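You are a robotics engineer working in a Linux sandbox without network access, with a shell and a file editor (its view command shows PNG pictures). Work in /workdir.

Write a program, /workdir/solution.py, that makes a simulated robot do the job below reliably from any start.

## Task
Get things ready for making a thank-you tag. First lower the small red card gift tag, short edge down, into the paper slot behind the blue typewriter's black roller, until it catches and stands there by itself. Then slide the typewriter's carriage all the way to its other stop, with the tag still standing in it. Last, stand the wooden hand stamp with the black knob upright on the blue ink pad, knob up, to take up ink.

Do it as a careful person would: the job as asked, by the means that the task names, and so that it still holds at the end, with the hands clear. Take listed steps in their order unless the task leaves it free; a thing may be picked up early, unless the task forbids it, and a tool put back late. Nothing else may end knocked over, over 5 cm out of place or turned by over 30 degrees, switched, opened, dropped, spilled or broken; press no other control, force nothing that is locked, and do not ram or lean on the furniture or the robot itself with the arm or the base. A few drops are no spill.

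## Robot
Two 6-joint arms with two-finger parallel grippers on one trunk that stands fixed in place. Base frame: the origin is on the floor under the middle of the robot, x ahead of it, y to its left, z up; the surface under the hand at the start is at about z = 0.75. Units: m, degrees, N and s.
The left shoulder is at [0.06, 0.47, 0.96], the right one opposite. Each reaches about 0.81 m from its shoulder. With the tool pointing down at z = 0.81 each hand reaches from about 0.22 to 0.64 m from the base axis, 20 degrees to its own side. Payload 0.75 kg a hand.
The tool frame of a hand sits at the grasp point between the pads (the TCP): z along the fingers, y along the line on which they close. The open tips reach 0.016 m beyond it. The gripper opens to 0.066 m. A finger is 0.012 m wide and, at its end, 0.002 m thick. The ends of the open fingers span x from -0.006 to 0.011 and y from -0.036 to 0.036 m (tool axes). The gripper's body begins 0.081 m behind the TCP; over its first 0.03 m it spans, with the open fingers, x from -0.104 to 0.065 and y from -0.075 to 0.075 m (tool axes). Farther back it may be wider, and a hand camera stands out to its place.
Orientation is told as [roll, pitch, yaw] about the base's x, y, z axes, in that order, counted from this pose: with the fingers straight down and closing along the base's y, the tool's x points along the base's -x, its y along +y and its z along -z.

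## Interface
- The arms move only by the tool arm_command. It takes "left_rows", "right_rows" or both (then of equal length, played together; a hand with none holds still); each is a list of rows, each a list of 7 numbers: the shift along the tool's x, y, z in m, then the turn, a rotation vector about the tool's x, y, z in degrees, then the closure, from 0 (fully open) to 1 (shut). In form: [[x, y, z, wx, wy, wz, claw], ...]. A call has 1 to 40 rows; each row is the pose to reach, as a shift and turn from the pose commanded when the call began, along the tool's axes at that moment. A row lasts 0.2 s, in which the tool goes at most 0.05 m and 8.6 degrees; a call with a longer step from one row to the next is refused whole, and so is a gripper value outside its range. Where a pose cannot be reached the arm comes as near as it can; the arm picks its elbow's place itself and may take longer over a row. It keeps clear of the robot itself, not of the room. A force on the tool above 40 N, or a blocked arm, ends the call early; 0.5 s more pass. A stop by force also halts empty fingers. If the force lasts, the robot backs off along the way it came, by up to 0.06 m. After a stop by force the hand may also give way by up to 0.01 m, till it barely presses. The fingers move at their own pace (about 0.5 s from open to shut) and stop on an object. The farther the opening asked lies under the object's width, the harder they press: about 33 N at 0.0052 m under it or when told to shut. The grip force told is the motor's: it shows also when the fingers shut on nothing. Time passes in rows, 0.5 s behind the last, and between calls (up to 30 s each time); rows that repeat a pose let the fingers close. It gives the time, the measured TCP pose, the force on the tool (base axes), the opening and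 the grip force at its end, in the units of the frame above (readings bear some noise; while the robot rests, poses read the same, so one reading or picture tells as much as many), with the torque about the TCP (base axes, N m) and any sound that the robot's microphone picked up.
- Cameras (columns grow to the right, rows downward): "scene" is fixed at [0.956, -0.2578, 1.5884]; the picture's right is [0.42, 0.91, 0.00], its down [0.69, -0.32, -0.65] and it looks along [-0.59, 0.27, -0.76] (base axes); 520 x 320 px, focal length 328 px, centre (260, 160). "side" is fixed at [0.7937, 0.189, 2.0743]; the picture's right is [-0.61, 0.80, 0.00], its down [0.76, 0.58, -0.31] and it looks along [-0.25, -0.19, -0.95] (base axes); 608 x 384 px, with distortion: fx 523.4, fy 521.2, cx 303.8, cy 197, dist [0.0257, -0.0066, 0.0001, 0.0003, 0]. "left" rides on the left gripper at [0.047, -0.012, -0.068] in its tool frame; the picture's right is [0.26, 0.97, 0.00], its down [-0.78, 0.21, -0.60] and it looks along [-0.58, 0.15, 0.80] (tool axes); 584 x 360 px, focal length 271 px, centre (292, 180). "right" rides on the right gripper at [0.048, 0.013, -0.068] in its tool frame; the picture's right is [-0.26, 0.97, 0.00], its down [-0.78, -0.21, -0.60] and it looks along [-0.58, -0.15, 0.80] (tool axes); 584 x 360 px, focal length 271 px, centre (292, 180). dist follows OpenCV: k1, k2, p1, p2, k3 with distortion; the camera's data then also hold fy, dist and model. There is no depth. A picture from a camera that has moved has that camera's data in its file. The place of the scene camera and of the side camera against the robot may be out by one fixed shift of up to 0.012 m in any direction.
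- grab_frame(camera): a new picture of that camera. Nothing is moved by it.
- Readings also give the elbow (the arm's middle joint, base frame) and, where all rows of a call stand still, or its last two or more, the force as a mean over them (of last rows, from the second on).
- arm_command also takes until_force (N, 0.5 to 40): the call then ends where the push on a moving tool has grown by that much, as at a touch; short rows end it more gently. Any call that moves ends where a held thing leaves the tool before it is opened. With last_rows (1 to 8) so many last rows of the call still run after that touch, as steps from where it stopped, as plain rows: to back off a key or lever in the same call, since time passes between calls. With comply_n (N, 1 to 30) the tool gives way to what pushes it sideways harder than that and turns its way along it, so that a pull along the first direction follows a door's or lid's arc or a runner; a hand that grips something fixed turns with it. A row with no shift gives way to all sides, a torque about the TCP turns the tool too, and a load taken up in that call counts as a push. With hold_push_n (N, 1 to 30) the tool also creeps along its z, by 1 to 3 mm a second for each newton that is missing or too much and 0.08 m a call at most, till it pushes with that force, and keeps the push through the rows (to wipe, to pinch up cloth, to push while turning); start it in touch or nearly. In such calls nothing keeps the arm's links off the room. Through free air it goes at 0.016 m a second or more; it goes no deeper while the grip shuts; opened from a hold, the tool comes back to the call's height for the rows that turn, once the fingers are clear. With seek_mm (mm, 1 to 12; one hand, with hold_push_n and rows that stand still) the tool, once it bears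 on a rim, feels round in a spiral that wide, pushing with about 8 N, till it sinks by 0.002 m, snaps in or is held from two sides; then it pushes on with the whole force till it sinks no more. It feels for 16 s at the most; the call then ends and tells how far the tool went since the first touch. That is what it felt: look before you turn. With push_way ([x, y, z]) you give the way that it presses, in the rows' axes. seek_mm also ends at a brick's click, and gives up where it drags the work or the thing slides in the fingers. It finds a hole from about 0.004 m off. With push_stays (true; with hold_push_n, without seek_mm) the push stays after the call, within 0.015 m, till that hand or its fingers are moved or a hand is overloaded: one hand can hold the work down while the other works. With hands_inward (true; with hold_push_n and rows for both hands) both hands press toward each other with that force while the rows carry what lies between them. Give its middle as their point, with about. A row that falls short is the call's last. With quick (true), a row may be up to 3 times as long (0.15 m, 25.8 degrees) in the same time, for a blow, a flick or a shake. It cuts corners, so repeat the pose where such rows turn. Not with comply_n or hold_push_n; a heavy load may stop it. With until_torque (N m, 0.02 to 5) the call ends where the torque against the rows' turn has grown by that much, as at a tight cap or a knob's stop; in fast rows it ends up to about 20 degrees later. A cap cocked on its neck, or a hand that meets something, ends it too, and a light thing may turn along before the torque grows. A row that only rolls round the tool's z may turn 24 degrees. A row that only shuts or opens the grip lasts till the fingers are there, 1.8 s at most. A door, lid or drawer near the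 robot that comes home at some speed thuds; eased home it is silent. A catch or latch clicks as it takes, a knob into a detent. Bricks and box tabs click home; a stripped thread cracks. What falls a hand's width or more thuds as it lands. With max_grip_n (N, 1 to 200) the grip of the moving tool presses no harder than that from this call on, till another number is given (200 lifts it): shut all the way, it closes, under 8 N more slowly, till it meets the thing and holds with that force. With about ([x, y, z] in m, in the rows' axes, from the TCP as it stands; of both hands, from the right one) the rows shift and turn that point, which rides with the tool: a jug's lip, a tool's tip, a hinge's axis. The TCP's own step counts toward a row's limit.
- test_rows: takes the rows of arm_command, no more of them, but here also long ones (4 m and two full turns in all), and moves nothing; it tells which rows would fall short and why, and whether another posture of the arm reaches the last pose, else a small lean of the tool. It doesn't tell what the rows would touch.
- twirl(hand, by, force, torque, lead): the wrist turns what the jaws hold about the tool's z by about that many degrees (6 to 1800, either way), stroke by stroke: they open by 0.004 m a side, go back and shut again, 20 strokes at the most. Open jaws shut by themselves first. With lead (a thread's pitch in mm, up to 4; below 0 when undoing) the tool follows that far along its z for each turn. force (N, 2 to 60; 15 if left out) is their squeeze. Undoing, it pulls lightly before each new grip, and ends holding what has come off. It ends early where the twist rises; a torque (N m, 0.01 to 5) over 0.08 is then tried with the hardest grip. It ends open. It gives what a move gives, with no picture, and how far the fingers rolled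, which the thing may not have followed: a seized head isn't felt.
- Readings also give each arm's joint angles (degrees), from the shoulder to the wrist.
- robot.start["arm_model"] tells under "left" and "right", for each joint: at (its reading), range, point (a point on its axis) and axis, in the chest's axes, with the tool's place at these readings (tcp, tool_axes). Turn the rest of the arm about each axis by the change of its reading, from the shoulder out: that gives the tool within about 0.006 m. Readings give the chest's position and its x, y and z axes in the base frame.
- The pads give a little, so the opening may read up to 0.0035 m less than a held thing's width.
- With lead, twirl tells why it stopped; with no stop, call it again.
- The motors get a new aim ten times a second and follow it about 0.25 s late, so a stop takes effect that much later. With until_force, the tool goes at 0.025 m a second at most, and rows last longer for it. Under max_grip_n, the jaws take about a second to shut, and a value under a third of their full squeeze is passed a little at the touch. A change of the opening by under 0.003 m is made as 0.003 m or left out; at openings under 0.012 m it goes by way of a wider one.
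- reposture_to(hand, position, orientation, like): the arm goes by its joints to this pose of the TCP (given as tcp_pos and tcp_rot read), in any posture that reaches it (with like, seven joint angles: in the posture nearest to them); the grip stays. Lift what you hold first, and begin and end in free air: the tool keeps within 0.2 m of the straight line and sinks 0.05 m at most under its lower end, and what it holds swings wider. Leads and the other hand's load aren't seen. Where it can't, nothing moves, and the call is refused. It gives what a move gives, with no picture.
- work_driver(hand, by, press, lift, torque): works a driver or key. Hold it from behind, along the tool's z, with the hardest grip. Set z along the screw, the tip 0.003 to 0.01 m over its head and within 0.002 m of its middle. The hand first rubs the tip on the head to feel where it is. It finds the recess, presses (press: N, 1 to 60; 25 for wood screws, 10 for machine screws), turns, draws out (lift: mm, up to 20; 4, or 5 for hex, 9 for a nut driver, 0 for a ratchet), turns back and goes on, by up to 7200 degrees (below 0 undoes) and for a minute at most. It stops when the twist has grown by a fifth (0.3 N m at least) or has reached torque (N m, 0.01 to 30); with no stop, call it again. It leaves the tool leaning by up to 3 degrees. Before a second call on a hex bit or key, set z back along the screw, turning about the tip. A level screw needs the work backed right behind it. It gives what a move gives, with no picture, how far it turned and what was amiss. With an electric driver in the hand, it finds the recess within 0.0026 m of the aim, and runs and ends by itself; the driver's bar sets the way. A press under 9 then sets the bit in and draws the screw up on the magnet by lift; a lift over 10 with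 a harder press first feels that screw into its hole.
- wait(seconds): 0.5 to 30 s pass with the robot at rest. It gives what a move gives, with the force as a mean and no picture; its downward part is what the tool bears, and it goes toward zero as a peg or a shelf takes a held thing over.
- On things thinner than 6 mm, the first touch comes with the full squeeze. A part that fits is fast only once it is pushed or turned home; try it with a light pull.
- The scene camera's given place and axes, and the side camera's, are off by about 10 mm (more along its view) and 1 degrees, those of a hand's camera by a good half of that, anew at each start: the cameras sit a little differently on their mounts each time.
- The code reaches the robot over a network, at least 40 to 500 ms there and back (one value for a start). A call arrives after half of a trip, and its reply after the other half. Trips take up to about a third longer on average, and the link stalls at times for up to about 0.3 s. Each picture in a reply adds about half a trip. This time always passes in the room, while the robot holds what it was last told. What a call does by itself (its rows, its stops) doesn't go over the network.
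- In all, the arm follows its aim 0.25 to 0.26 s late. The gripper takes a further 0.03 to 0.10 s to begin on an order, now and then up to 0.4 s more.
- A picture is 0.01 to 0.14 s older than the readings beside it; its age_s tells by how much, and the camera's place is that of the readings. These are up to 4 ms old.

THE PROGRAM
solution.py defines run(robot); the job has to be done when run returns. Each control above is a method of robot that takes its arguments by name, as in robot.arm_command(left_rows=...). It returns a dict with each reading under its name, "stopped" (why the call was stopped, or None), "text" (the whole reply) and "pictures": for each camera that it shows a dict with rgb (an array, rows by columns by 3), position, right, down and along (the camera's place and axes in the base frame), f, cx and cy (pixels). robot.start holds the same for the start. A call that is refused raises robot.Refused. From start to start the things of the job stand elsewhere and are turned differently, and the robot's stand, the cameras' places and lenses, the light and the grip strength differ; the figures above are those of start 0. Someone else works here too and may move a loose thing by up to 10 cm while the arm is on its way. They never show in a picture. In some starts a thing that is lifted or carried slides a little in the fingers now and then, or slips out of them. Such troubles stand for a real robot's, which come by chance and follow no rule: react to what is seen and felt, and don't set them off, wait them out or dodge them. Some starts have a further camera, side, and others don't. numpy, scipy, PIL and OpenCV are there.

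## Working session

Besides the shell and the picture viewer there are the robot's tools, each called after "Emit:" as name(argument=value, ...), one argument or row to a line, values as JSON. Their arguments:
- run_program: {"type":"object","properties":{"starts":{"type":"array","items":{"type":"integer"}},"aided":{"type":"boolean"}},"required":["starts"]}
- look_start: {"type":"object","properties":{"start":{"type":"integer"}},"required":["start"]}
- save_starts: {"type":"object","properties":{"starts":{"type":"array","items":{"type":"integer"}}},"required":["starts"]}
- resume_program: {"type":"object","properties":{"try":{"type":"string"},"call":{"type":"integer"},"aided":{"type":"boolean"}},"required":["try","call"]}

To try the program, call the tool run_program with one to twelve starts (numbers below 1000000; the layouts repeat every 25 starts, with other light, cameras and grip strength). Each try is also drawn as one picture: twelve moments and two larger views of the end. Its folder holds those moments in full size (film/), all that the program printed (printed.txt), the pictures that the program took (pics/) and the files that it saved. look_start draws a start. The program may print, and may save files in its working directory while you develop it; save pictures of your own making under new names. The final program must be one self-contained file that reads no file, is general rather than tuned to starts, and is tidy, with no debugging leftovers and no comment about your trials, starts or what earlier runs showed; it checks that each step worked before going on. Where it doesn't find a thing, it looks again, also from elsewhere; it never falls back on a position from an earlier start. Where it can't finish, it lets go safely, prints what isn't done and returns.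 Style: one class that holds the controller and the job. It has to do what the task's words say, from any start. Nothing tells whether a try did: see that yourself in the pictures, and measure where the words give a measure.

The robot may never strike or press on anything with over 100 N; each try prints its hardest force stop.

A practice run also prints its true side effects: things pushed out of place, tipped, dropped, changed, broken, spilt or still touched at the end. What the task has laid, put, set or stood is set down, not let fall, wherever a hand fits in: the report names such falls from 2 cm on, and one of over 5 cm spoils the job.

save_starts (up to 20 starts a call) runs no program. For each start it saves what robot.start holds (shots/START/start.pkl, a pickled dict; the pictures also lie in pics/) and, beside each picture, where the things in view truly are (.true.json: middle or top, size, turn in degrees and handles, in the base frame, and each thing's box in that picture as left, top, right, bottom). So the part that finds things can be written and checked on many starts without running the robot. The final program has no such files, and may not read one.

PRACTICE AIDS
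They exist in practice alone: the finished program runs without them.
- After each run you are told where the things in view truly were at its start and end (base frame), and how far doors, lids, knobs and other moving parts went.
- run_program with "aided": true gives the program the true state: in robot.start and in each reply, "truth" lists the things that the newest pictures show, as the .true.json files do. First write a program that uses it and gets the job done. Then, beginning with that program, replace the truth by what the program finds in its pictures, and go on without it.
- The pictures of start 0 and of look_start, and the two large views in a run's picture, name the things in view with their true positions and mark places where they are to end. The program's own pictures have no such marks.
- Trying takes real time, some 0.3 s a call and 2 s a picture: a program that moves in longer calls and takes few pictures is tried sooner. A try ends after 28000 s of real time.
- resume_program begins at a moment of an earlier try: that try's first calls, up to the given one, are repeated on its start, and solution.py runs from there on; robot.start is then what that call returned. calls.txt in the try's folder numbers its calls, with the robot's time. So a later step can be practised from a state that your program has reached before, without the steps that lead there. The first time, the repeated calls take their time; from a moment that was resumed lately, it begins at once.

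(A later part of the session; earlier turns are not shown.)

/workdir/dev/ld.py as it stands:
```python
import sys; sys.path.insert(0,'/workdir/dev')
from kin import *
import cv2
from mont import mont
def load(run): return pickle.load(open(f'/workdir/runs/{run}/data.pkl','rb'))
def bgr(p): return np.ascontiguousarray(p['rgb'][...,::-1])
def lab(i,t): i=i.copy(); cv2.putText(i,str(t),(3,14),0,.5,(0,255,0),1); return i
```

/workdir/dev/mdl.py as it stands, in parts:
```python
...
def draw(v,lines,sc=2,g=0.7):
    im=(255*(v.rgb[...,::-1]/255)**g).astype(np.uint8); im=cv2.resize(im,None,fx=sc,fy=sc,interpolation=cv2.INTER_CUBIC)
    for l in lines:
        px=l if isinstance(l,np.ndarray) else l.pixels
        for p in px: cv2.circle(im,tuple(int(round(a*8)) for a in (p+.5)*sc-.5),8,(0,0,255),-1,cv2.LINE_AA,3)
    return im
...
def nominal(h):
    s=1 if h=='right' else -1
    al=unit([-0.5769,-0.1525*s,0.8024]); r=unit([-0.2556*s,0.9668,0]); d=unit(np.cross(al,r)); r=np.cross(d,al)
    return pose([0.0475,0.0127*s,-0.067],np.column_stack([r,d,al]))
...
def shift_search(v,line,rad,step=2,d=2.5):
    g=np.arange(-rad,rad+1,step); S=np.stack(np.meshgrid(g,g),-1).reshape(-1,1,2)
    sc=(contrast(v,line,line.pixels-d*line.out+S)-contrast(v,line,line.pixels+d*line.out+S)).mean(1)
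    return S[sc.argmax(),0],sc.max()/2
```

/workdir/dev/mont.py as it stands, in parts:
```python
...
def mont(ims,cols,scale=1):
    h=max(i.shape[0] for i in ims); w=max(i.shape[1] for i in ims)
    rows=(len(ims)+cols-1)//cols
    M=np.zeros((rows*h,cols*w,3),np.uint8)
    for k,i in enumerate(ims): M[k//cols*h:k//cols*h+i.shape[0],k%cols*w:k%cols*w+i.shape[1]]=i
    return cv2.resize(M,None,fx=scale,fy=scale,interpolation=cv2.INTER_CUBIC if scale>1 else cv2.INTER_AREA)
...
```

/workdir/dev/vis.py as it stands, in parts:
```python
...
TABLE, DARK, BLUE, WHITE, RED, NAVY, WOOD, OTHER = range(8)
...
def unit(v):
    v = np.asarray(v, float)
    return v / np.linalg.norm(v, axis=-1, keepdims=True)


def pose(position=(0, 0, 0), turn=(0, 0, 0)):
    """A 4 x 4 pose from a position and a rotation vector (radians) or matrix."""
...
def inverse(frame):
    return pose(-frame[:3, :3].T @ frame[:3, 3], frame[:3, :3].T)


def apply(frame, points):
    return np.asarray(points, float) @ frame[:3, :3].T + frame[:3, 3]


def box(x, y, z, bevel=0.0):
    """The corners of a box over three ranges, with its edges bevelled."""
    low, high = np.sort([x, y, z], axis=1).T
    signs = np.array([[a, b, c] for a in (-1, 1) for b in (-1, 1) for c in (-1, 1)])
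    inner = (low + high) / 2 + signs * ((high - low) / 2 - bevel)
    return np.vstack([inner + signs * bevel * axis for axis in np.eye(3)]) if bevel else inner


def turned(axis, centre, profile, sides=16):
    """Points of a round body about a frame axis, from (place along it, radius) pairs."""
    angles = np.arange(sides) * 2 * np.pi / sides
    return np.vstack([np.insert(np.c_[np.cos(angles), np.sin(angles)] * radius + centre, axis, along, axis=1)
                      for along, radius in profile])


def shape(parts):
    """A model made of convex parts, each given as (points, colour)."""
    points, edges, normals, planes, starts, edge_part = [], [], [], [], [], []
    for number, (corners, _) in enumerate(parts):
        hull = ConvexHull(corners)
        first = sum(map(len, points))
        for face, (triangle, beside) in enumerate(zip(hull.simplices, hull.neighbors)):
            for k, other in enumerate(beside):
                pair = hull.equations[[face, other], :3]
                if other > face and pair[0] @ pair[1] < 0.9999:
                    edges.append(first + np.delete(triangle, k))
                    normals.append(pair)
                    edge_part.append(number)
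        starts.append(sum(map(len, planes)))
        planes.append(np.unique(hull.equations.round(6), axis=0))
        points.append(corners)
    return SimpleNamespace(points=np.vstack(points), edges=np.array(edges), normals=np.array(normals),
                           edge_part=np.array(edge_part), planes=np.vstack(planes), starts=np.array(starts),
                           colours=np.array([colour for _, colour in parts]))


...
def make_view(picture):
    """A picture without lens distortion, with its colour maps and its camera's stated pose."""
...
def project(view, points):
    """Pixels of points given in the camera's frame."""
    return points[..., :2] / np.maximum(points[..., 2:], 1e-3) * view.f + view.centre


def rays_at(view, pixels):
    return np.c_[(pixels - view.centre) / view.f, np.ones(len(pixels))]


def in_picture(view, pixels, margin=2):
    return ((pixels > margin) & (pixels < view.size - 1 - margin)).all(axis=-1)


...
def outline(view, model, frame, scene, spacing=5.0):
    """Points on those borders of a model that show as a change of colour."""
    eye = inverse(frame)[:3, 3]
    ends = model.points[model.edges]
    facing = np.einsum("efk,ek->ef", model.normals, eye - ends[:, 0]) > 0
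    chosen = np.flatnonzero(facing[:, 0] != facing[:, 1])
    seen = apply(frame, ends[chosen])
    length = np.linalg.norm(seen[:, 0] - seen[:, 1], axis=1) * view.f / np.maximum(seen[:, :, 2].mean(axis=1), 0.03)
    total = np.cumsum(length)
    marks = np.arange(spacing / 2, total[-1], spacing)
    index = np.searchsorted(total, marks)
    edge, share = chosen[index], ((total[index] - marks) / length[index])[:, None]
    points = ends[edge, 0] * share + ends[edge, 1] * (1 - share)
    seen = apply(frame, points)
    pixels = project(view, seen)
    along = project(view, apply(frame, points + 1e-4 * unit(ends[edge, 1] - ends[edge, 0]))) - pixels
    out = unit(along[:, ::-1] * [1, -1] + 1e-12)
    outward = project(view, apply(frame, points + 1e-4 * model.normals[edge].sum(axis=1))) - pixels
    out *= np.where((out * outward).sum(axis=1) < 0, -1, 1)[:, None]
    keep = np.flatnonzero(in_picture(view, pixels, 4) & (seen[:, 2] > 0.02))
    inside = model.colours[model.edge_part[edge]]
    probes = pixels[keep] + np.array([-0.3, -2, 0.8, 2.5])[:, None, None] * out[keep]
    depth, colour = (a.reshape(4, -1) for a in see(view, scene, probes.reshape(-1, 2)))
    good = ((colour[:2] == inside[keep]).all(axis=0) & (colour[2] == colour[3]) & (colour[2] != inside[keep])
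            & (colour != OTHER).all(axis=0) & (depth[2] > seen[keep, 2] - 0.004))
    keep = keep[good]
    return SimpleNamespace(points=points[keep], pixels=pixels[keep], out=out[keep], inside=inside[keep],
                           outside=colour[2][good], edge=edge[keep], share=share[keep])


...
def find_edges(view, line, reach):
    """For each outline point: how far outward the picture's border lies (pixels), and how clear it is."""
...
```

View /workdir/view/a.png

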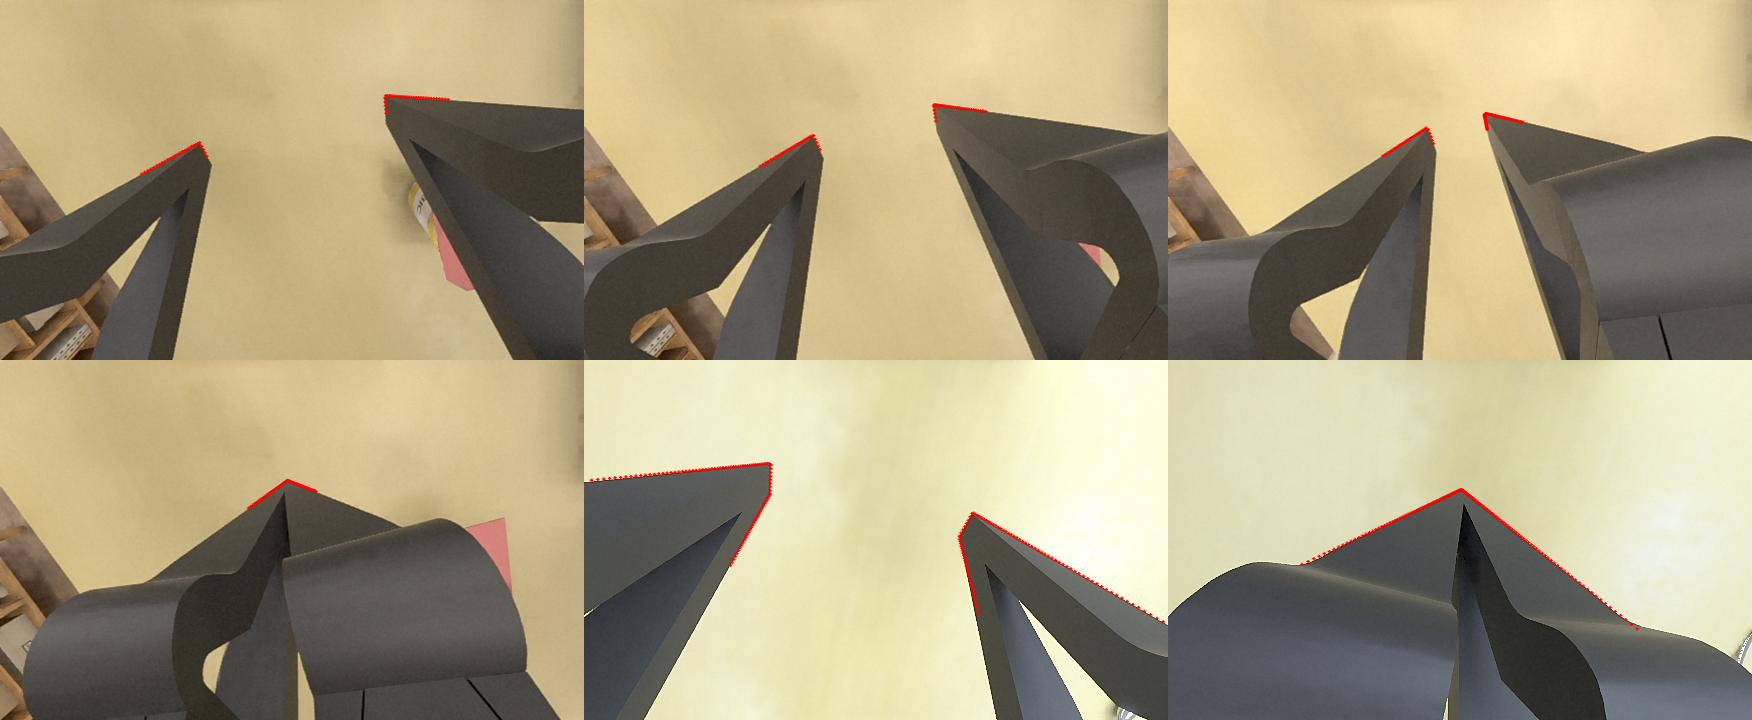

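```bash
cd /workdir; python3 - <<'E'
s=open('dev/vis.py').read()
s=s.replace('''                if other > face and pair[0] @ pair[1] < 0.9999:
                    edges.append(first + np.delete(triangle, k))
                    normals.append(pair)
                    edge_part.append(number)
''','''                if other > face and pair[0] @ pair[1] < 0.9999:
                    a, b = corners[np.delete(triangle, k)]
                    cuts = np.linspace(a, b, int(np.linalg.norm(b - a) / 0.015) + 2)
                    for piece in zip(cuts, cuts[1:]):
                        edges.append(piece)
                        normals.append(pair)
                        edge_part.append(number)
                        ids.append(first + np.delete(triangle, k))  # DEV
''')
s=s.replace("    for number, (corners, _) in enumerate(parts):\n","    ids = []  # DEV\n    for number, (corners, _) in enumerate(parts):\n")
s=s.replace("edges=np.array(edges), normals","ids=np.array(ids), edges=np.array(edges), normals")
s=s.replace("    ends = model.points[model.edges]\n","    ends = model.edges\n")
s=s.replace('''    chosen = np.flatnonzero(facing[:, 0] != facing[:, 1])
    seen = apply(frame, ends[chosen])
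    length = np.linalg.norm(seen[:, 0] - seen[:, 1], axis=1) * view.f / np.maximum(seen[:, :, 2].mean(axis=1), 0.03)
    total = np.cumsum(length)
    marks = np.arange(spacing / 2, total[-1], spacing)
''','''    seen = apply(frame, ends)
    pixels = project(view, seen)
    chosen = np.flatnonzero((facing[:, 0] != facing[:, 1]) & (seen[..., 2] > 0.01).all(axis=1)
                            & in_picture(view, pixels).any(axis=1))
    length = np.linalg.norm(pixels[chosen, 0] - pixels[chosen, 1], axis=1)
    total = np.cumsum(length)
    marks = np.arange(spacing / 2, length.sum(), spacing)
''')
open('dev/vis.py','w').write(s)
E
cat >> dev/mdl.py <<'E'
def share_of(m,l):
    e=m.ids[l.edge]; a,b=m.points[e[:,0]],m.points[e[:,1]]
    return e,(((l.points-b)*(a-b)).sum(1)/((a-b)**2).sum(1))[:,None]
def sub(l,keep):
    return SimpleNamespace(**{a:getattr(l,a)[keep] for a in vars(l)})
E
cat > dev/fitfing.py <<'E'
from mdl import *
np.set_printoptions(precision=2,suppress=True,linewidth=200)
names='xt yt xr yr xr2 y00 yr0 xc zc rc y0 y1'.split()
th0=np.array([5.5,1,13,23,17,0,0, 12,-52,12,4,32.]); th=th0.copy()
def parts(th,w):
    xt,yt,xr,yr,xr2,y00,yr0,xc,zc,rc,y0,y1=th/1000; out=[]
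    for s in(1,-1):
        f=np.array([[a*xt,y,0.016] for a in(1,-1) for y in(y00,y00+yt)]+[[xr,yr0,-0.04],[-xr,yr0,-0.04],[xr2,yr,-0.04],[-xr2,yr,-0.04]])
        c=turned(1,(xc,zc),[(y0,rc),(y1,rc)],12)
        for p in(f,c): out.append(((p+[0,w/2,0])*[1,s,1],DARK))
    return out
obs=[];ncam=0
for r in('006_start0','006_start8','006_start24'):
    D=load(r)
    for h in('left','right'):
        for p in D['pics'][:8]:
            if p['cam']==h: obs.append((make_view(p['pic']),p['read'][h+'_width'],h,ncam))
        ncam+=1
print([o[1] for o in obs[:4]])
C=np.zeros((ncam,6))
def fr(h,c): return inverse(pose(c[:3]/1000)@nominal(h)@pose(turn=np.radians(c[3:])))
for v,w,h,k in obs:
    if w>0.06:
        m=shape(parts(th,w)); F=fr(h,C[k]); l=outline(v,m,F,[(m,F)],3); l=sub(l,l.points[:,2]>-0.0)
        s,sc=shift_search(v,l,40); C[k,:3]=-nominal(h)[:3,:3]@np.r_[s/v.f*0.095,0]*1000; print(s,sc)
for it,reach in enumerate((15,12,8,25,15,8,5,3,3)):
    L=[]
    for v,w,h,k in obs:
        m=shape(parts(th,w)); F=fr(h,C[k]); l=outline(v,m,F,[(m,F)],5); off,cl=find_edges(v,l,reach)
        base=m.edge_part[l.edge]%2==1
        g=(cl>0.4)&np.where(base,(it>2)&(l.pixels[:,1]<260)&(l.out[:,1]<0),l.points[:,2]>-0.035); e,sh=share_of(m,l)
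        L.append((e[g],sh[g],l.pixels[g]+off[g,None]*l.out[g],l.out[g],np.where(base[g],0.2,1)))
    def res(x):
        t=x[:len(th)]; c=x[len(th):].reshape(-1,6); R=[]
        for (v,w,h,k),(e,sh,tg,n,wt) in zip(obs,L):
            P=np.vstack([p for p,_ in parts(t,w)]); P=P[e[:,0]]*sh+P[e[:,1]]*(1-sh)
            R.append(((project(v,apply(fr(h,c[k]),P))-tg)*n).sum(1)*wt)
        return np.concatenate(R)
    def res2(x):
        r=res(x); f=max(reach/4,0.7)
        return np.r_[np.sign(r)*f*np.sqrt(np.log1p((r/f)**2)),(x[len(th):].reshape(-1,6)/[4,4,4,.5,.5,.5]).ravel()*2,(x[:len(th)]-th0)*0.5]
    s=least_squares(res2,np.r_[th,C.ravel()],max_nfev=15); th=s.x[:len(th)]; C=s.x[len(th):].reshape(-1,6)
    print(reach,dict(zip(names,th.round(2).tolist())),np.median(np.abs(s.fun)))
print(C); pickle.dump((th,C),open('dev/fing.pkl','wb'))
ims=[]
for v,w,h,k in obs[12:16]+obs[20:21]+obs[19:20]:
    m=shape(parts(th,w)); F=fr(h,C[k]); ims.append(draw(v,[outline(v,m,F,[(m,F)],4)],1))
cv2.imwrite('view/a.png',mont(ims,3,0.9))
E
python3 dev/fitfing.py | tail -9
```

```text
5 {'xt': 5.34, 'yt': -0.23, 'xr': 21.38, 'yr': 23.1, 'xr2': 18.0, 'y00': 0.77, 'yr0': 4.64, 'xc': 15.35, 'zc': -52.57, 'rc': 10.82, 'y0': 4.74, 'y1': 24.17} 0.364983401836499
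3 {'xt': 5.21, 'yt': -1.08, 'xr': 21.39, 'yr': 23.04, 'xr2': 18.02, 'y00': 1.58, 'yr0': 4.61, 'xc': 15.02, 'zc': -52.35, 'rc': 10.99, 'y0': 4.19, 'y1': 24.28} 0.3089852780076063
3 {'xt': 5.21, 'yt': -1.23, 'xr': 21.44, 'yr': 22.98, 'xr2': 18.08, 'y00': 1.76, 'yr0': 4.66, 'xc': 14.97, 'zc': -52.37, 'rc': 11.1, 'y0': 4.44, 'y1': 24.28} 0.30442905034633133
[[ 3.84  0.65 -3.69 -0.51 -0.58 -0.55]
 [ 1.04 -6.21 -0.24  0.29 -0.34  0.6 ]
 [-4.67 -3.12  2.04 -0.68 -0.33 -0.44]
 [-2.73 -1.13 -5.15 -0.62  0.26  0.37]
 [-3.44  2.46  3.13 -0.4  -0.26 -0.25]
 [-8.47 -1.37 -3.96 -0.67  0.81  0.57]]
```

View /workdir/view/a.png

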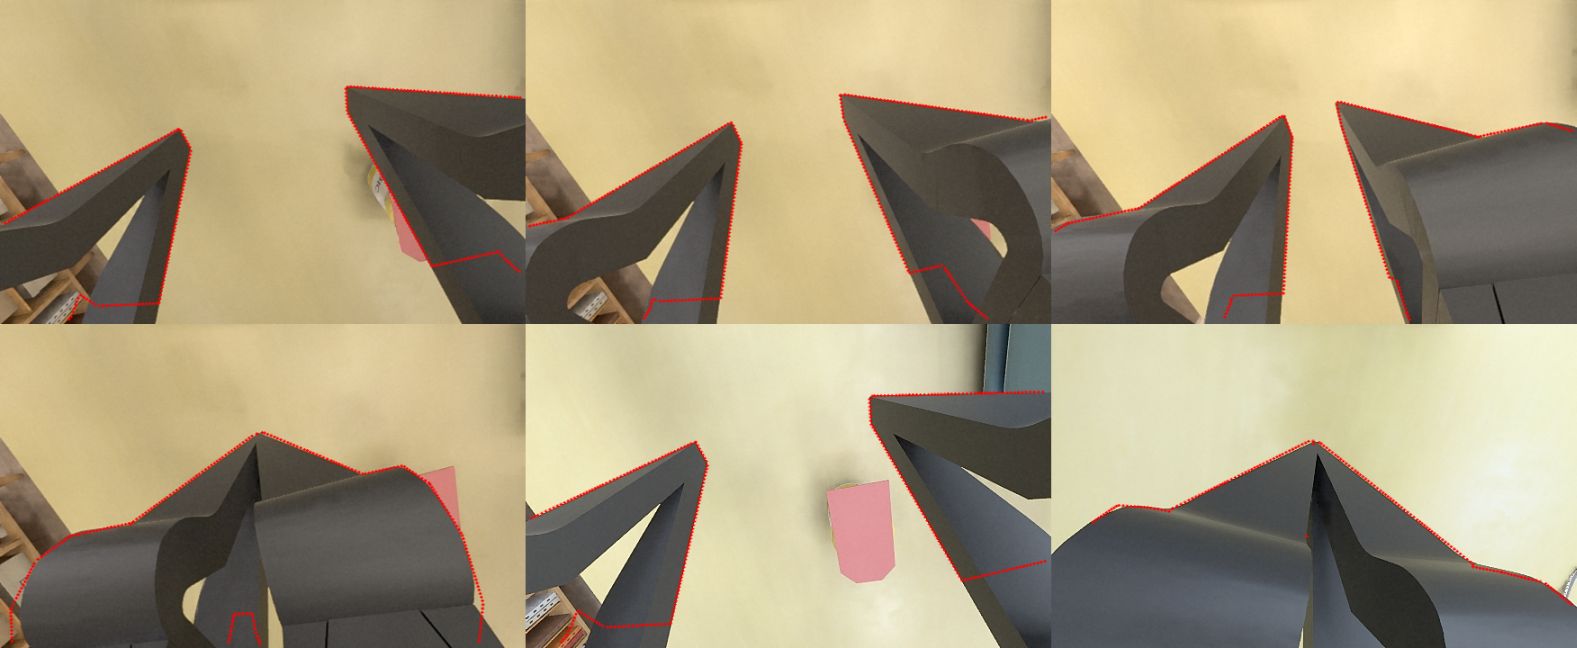

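```bash
cd /workdir; cat >> dev/mdl.py <<'E'
def fingers(w,colour=OTHER):
    tip=[[a*0.0053,y,0.016] for a in(1,-1) for y in(0.0005,0.0017)]
    f=np.array(tip+[[a*x,y,-0.04] for a in(1,-1) for x,y in((0.0214,0.0046),(0.018,0.023))])
    c=np.vstack([turned(1,(0.015,-0.0524),[(0.0044,0.0111),(0.0243,0.0111)],12),box((-0.03,0.02),(0.006,0.0243),(-0.08,-0.045)),[[-0.0214,0.0056,-0.04],[-0.018,0.023,-0.04]]])
    return shape([((p+[0,w/2,0])*[1,s,1],col) for s in(1,-1) for p,col in((f,colour),(c,OTHER))])
def coarse(v,model,F,others,rad=50,rolls=(-6,-3,0,3,6),spacing=8):
    best=(-1,None)
    l=outline(v,model,F,[(model,F)]+others,spacing)
    if len(l.pixels)<10: return F,0
    c=l.pixels.mean(0); ax=unit(rays_at(v,c[None])[0]); px0=l.pixels
    for r in rolls:
        Q=pose(turn=ax*np.radians(r)); l.pixels=project(v,apply(Q@F,l.points))
        s,sc=shift_search(v,l,rad,3,3.5)
        if sc>best[0]: best=(sc,pose(turn=np.cross(ax,unit(rays_at(v,(c+s)[None])[0])))@Q@F)
    return best[1],best[0]
def robust(r,f): return np.sign(r)*f*np.sqrt(np.log1p((r/f)**2))
def refine(v,model,F,others,reaches=(14,10,6,4,3)):
    for reach in reaches:
        l=outline(v,model,F,[(model,F)]+others,4); off,cl=find_edges(v,l,reach); g=cl>0.3
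        tg=(l.pixels+off[:,None]*l.out)[g]; P=apply(F,l.points[g]); n=l.out[g]
        s=least_squares(lambda x:np.r_[robust(((project(v,apply(pose(x[:3],x[3:]),P))-tg)*n).sum(1),reach/4),x/[.01,.01,.01,.05,.05,.05]*3],np.zeros(6),max_nfev=8)
        F=pose(s.x[:3],s.x[3:])@F
    return F,np.mean((np.abs(off)<1.5)&g)
E
cat > dev/twm.py <<'E'
from mdl import *
P0=dict(kr=7.8,kx=-158,kz=71, bx0=-255,bx1=14,by=135,bz=15, hx0=-145,hx1=-45,hy=125,hz=92,hcx=-128,hcz=76,
 rx1=8,ry=122,rz=70, cx0=-42,cx1=12,cy=125,cz0=70,cz1=76, ex0=-40,ex1=12,ey0=112,ey1=119,ez1=116, ox=-21,oz=97,orad=16,oy=108, nr=12,ny=140,
 sy=90,sx0=-6,sx1=8,sz0=105,sz1=115, wx0=-248,wy0=113,wy1=128,wz0=30,wz1=62)
def tw_parts(p):
    g=SimpleNamespace(**{k:v/1000 for k,v in p.items()}); o=[]
    o.append((box((g.bx0,g.bx1),(-g.by,g.by),(0,g.bz),0.002),BLUE))
    o.append((np.vstack([box((g.hx0,g.hx1),(-g.hy,g.hy),(0.005,g.hcz),0.003),box((g.hcx,g.hx1),(-g.hy,g.hy),(0.005,g.hz),0.003)]),BLUE))
    o.append((box((g.hx1-0.002,g.rx1),(-g.ry,g.ry),(0.005,g.rz)),DARK))
    o.append((box((g.cx0,g.cx1),(-g.cy,g.cy),(g.cz0,g.cz1)),DARK))
    o.append((turned(1,(g.ox,g.oz),[(-g.oy,g.orad),(g.oy,g.orad)],24),DARK))
    o.append((np.array([[x,y,z] for y in(-g.sy,g.sy) for x,z in((g.sx0,g.sz0),(g.sx1,g.sz1),(0.005,0.083),(-0.005,0.083))]),DARK))
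    for s in(1,-1):
        o.append((box((g.ex0,g.ex1),(s*g.ey0,s*g.ey1),(g.cz1,g.ez1),0.001),BLUE))
        o.append((turned(1,(g.ox,g.oz),[(s*g.ey1,g.nr),(s*g.ny,g.nr)]),DARK))
        o.append((np.vstack([box((g.wx0,g.hx0),(s*g.wy0,s*g.wy1),(0.005,g.wz0),0.002),box((g.hx0-0.005,g.hx0),(s*g.wy0,s*g.wy1),(0.005,g.wz1),0.002)]),BLUE))
    for row,n in enumerate((10,10,9,7)):
        for k in range(n):
            z=0.071-0.009*row; o.append((turned(2,(-0.158-0.021*row,0.1123-0.0112*row-0.0225*k),[(z-0.0005,g.kr),(z,g.kr)],12),WHITE))
    o.append((np.array([[-0.052,.014,0.093],[-0.052,-.014,0.093],[-0.1,0.045,0.093],[-0.1,-0.045,0.093],[-.112,0,0.093],[-0.08,0,0.09]]),OTHER))
    o.append((np.vstack([box((-0.14,-0.02),(0.112,0.136),(0.118,0.126))]),OTHER))
    return o
def tw_obs():
    th,C=pickle.load(open('dev/fing.pkl','rb')); obs=[]
    for i,r in enumerate(('006_start0','006_start8','006_start24')):
        D=load(r); S=[t for t in D['start']['truth'] if 'slot' in t['name']][0]['top']; O=pose([S[0],S[1],0.75])
        for j,p in enumerate(D['pics']):
            if not p['name'].startswith('tw'): continue
            h=p['cam']; c=C[2*i+(h=='right')]; M=pose(c[:3]/1000)@nominal(h)@pose(turn=np.radians(c[3:]))
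            v=make_view(p['pic']); T=v.stated@inverse(nominal(h))
            obs.append(SimpleNamespace(v=v,h=h,M=M,T=T,O=O,F=inverse(T@M)@O,hand=[(fingers(p['read'][h+'_width']),inverse(M))],id=(r,j),q=q6(p['read'][h+'_joint angles'])))
    return obs
if __name__=='__main__':
    obs=tw_obs(); m=shape(tw_parts(P0))
    for o in obs:
        o.F,sc=coarse(o.v,m,o.F,o.hand); o.F,ok=refine(o.v,m,o.F,o.hand); print(o.id[1],round(sc,2),round(ok,2),end=' | ')
    pickle.dump((P0,[o.F for o in obs]),open('dev/tw.pkl','wb'))
    cv2.imwrite('view/a.png',mont([draw(o.v,[outline(o.v,m,o.F,[(m,o.F)]+o.hand,4)],1) for o in obs[12:24]],3))
E
time python3 dev/twm.py
```

```text
9 0.54 0.68 | 10 0.53 0.63 | 11 0.52 0.59 | 12 0.58 0.73 | 13 0.62 0.82 | 14 0.55 0.76 | 15 0.55 0.73 | 16 0.42 0.47 | 17 0.42 0.63 | 18 0.32 0.5 | 19 0.29 0.5 | 20 0.41 0.58 | 9 0.48 0.67 | 10 0.3 0.41 | 11 0.3 0.35 | 12 0.38 0.65 | 13 0.3 0.68 | 14 0.26 0.7 | 15 0.28 0.77 | 16 0.42 0.47 | 17 0.25 0.56 | 18 0.24 0.45 | 19 0.29 0.55 | 20 0.42 0.6 | 9 0.64 0.67 | 10 0.51 0.56 | 11 0.37 0.46 | 12 0.6 0.65 | 13 0.68 0.82 | 14 0.58 0.78 | 15 0.49 0.71 | 16 0.33 0.42 | 17 0.47 0.55 | 18 0.49 0.43 | 19 0.45 0.49 | 20 0.57 0.65 | 
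real	0m27.453s
user	0m47.878s
sys	0m2.952s
```

View /workdir/view/a.png

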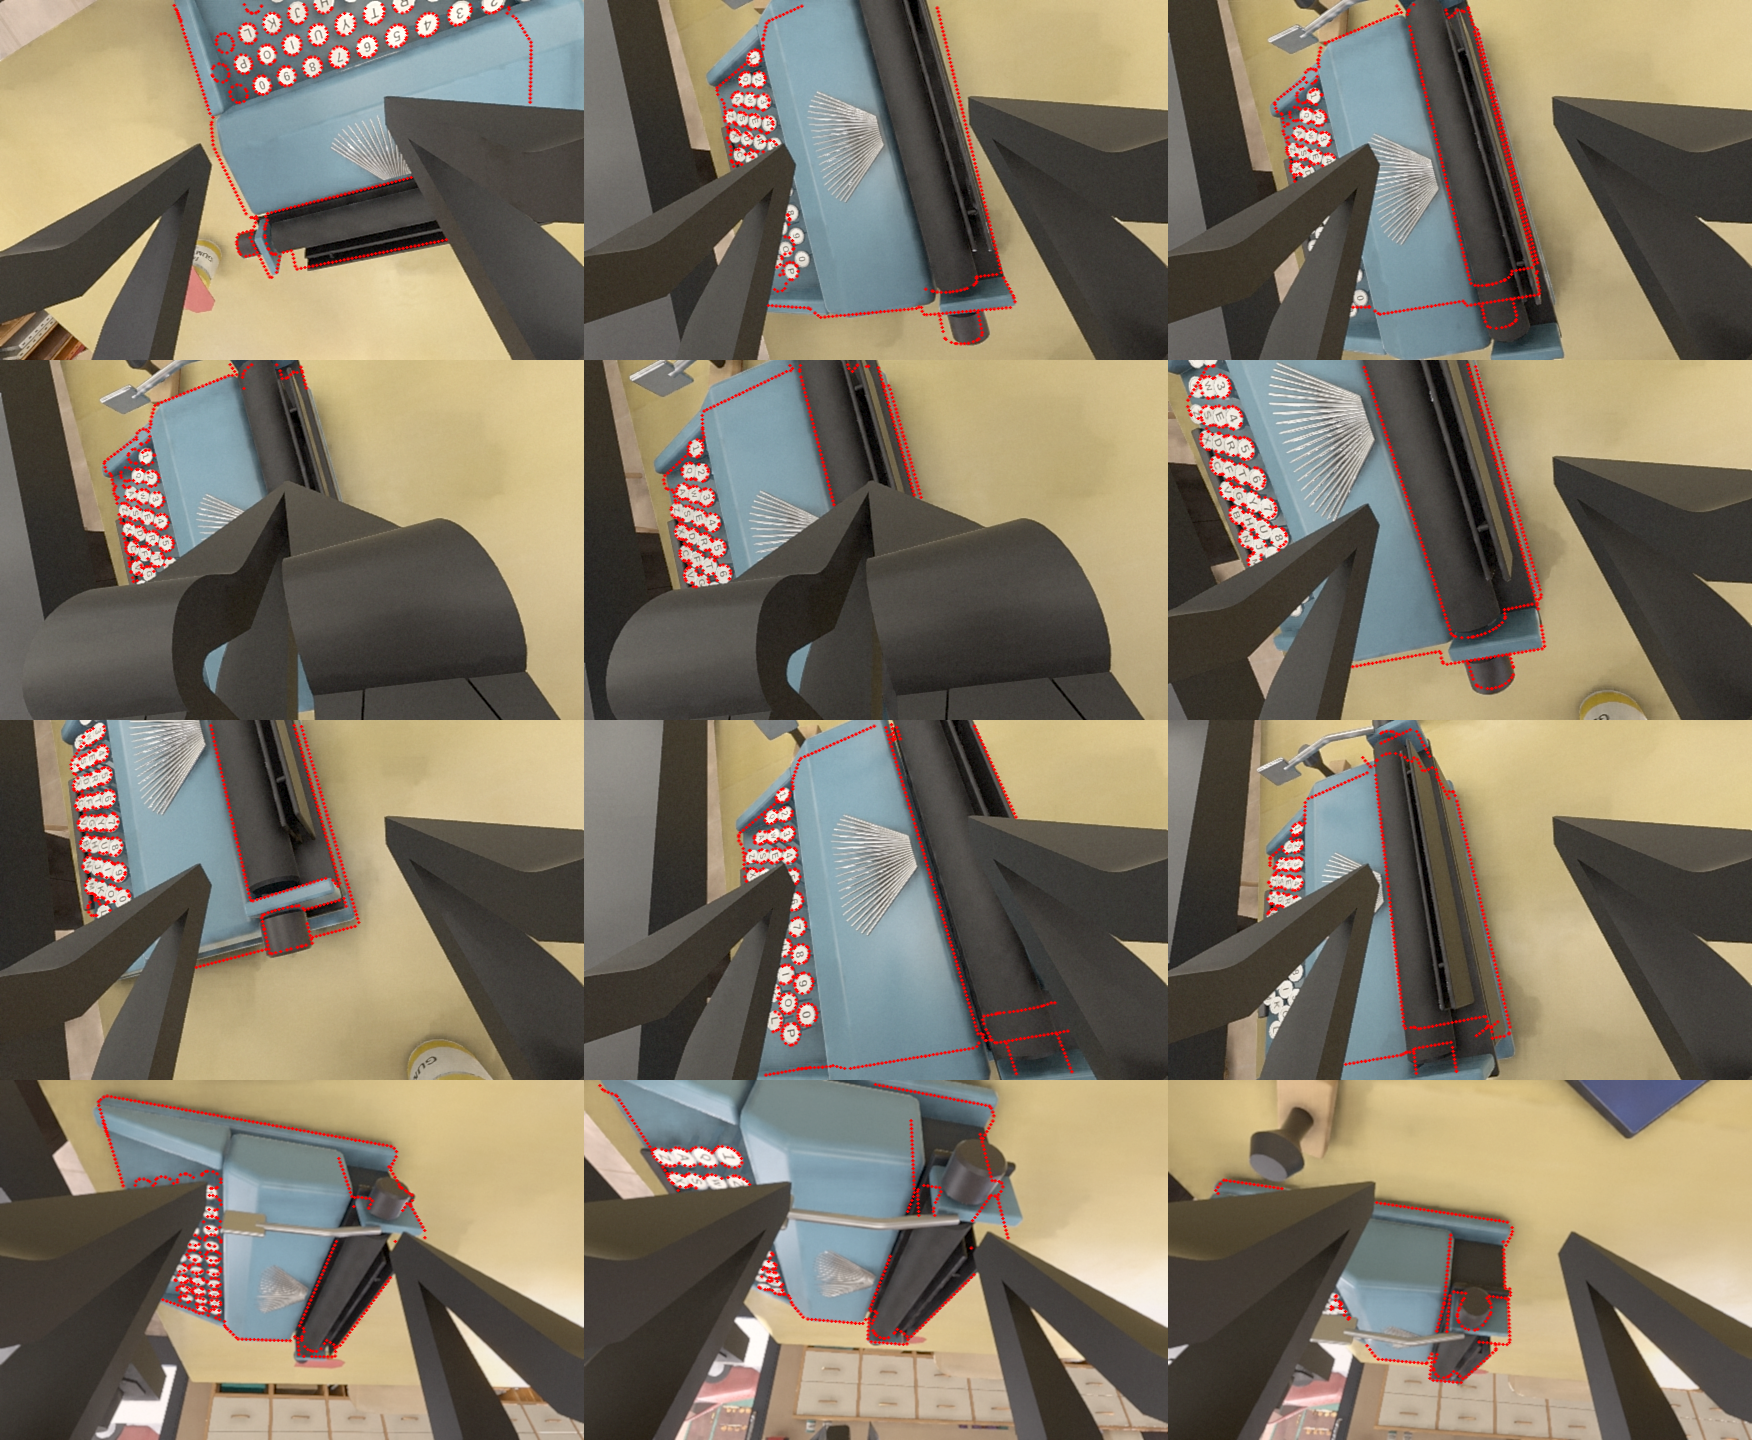

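```bash
cd /workdir; cat > dev/twfit.py <<'E'
from twm import *
from scipy.sparse import lil_matrix
def bundle(obs,P,build,free,reaches,sig=10,filt=None):
    P=dict(P); Pini=dict(P)
    for reach in reaches:
        m=shape(build(P)); L=[]
        for o in obs:
            l=outline(o.v,m,o.F,[(m,o.F)]+o.hand,4); off,cl=find_edges(o.v,l,reach); g=cl>0.3; e,sh=share_of(m,l)
            o.ok=np.mean((np.abs(off)<1.5)&g)
            L.append((e[g],sh[g],l.pixels[g]+off[g,None]*l.out[g],l.out[g]))
        V0=m.points; dV=[]
        for k in free:
            Q=dict(P); Q[k]+=0.1; dV.append((np.vstack([p for p,_ in build(Q)])-V0)/0.1)
        dV=np.array(dV); nf=len(free); x=np.zeros(nf+6*len(obs)); f=max(reach/4,0.6)
        d0=np.array([P[k]-Pini[k] for k in free])
        for it in range(4):
            H=np.zeros((len(x),len(x))); b=np.zeros(len(x)); allr=[]
            for i,(o,(e,sh,tg,n)) in enumerate(zip(obs,L)):
                idx=np.r_[np.arange(nf),nf+6*i+np.arange(6)]
                def r(y):
                    V=V0+np.tensordot(y[:nf],dV,1); X=V[e[:,0]]*sh+V[e[:,1]]*(1-sh)
                    return ((project(o.v,apply(pose(y[nf:nf+3]/1000,y[nf+3:]/100)@o.F,X))-tg)*n).sum(1)
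                y=x[idx]; r0=r(y); J=np.array([(r(y+1e-3*u)-r0)/1e-3 for u in np.eye(len(y))]).T
                w=1/(1+(r0/f)**2); H[np.ix_(idx,idx)]+=J.T@(J*w[:,None]); b[idx]-=J.T@(w*r0); allr.append(r0)
            H[np.arange(nf),np.arange(nf)]+=25/sig**2; b[:nf]-=25/sig**2*(x[:nf]+d0); H+=np.eye(len(x))*0.05
            x+=np.linalg.solve(H,b)
        for k,d in zip(free,x): P[k]=round(float(P[k]+d),2)
        for i,o in enumerate(obs): y=x[nf+6*i:nf+6*i+6]; o.F=pose(y[:3]/1000,y[3:]/100)@o.F
        print(reach,'med',np.median(np.abs(np.concatenate(allr))).round(2),'ok',np.mean([o.ok for o in obs]).round(2))
    return P
if __name__=='__main__':
    obs=tw_obs(); P=dict(P0,hy=137,by=146,ey0=128,ey1=135,ny=156,oy=124,cy=138,ry=135,wy0=126,wy1=138,ex0=-44,ex1=10,ox=-24)
    m=shape(tw_parts(P))
    for o in obs:
        o.F,sc=coarse(o.v,m,o.F,o.hand); o.F,o.ok=refine(o.v,m,o.F,o.hand)
    free=[k for k in P if k not in('kx','kz')]
    P=bundle(obs,P,tw_parts,free,(14,10,8)); m=shape(tw_parts(P))
    for o,o2 in zip(obs,tw_obs()):
        F,sc=coarse(o.v,m,o2.F,o.hand); F,ok=refine(o.v,m,F,o.hand); o.F,o.ok=refine(o.v,m,o.F,o.hand)
        if ok>o.ok: o.F,o.ok=F,ok
    P=bundle(obs,P,tw_parts,free,(10,8,5,3,3)); m=shape(tw_parts(P)); print(P)
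    print([(o.id[1],float(round(o.ok,2))) for o in obs])
    pickle.dump((P,[o.F for o in obs]),open('dev/tw.pkl','wb'))
    cv2.imwrite('view/a.png',mont([draw(o.v,[outline(o.v,m,o.F,[(m,o.F)]+o.hand,4)],1) for o in obs[12:24]],3))
E
time python3 dev/twfit.py
```

```text
14 med 0.39 ok 0.68
10 med 0.35 ok 0.88
8 med 0.31 ok 0.9
10 med 0.34 ok 0.89
8 med 0.31 ok 0.91
5 med 0.28 ok 0.91
3 med 0.25 ok 0.92
3 med 0.24 ok 0.92
{'kr': 7.87, 'kx': -158, 'kz': 71, 'bx0': -256.32, 'bx1': 13.29, 'by': 147.77, 'bz': 18.03, 'hx0': -153.86, 'hx1': -41.6, 'hy': 144.56, 'hz': 86.82, 'hcx': -122.94, 'hcz': 69.81, 'rx1': 11.99, 'ry': 129.31, 'rz': 70.29, 'cx0': -41.61, 'cx1': 11.71, 'cy': 144.64, 'cz0': 76.59, 'cz1': 82.2, 'ex0': -36.62, 'ex1': 10.86, 'ey0': 131.55, 'ey1': 139.54, 'ez1': 114.75, 'ox': -22.03, 'oz': 99.89, 'orad': 15.16, 'oy': 124.21, 'nr': 12.61, 'ny': 161.75, 'sy': 100.04, 'sx0': -8.89, 'sx1': 5.59, 'sz0': 107.26, 'sz1': 123.58, 'wx0': -254.55, 'wy0': 133.51, 'wy1': 148.03, 'wz0': 30.78, 'wz1': 64.83}
[(9, 0.98), (10, 0.93), (11, 0.97), (12, 0.96), (13, 0.97), (14, 0.96), (15, 0.91), (16, 0.9), (17, 0.95), (18, 0.91), (19, 0.82), (20, 0.86), (9, 0.98), (10, 0.87), (11, 0.95), (12, 0.94), (13, 0.96), (14, 0.94), (15, 0.87), (16, 0.9), (17, 0.92), (18, 0.94), (19, 0.86), (20, 0.86), (9, 0.97), (10, 0.87), (11, 0.98), (12, 0.98), (13, 0.99), (14, 0.97), (15, 0.86), (16, 0.91), (17, 0.94), (18, 0.89), (19, 0.78), (20, 0.89)]
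real	1m38.725s
user	3m1.365s
sys	0m8.495s
```

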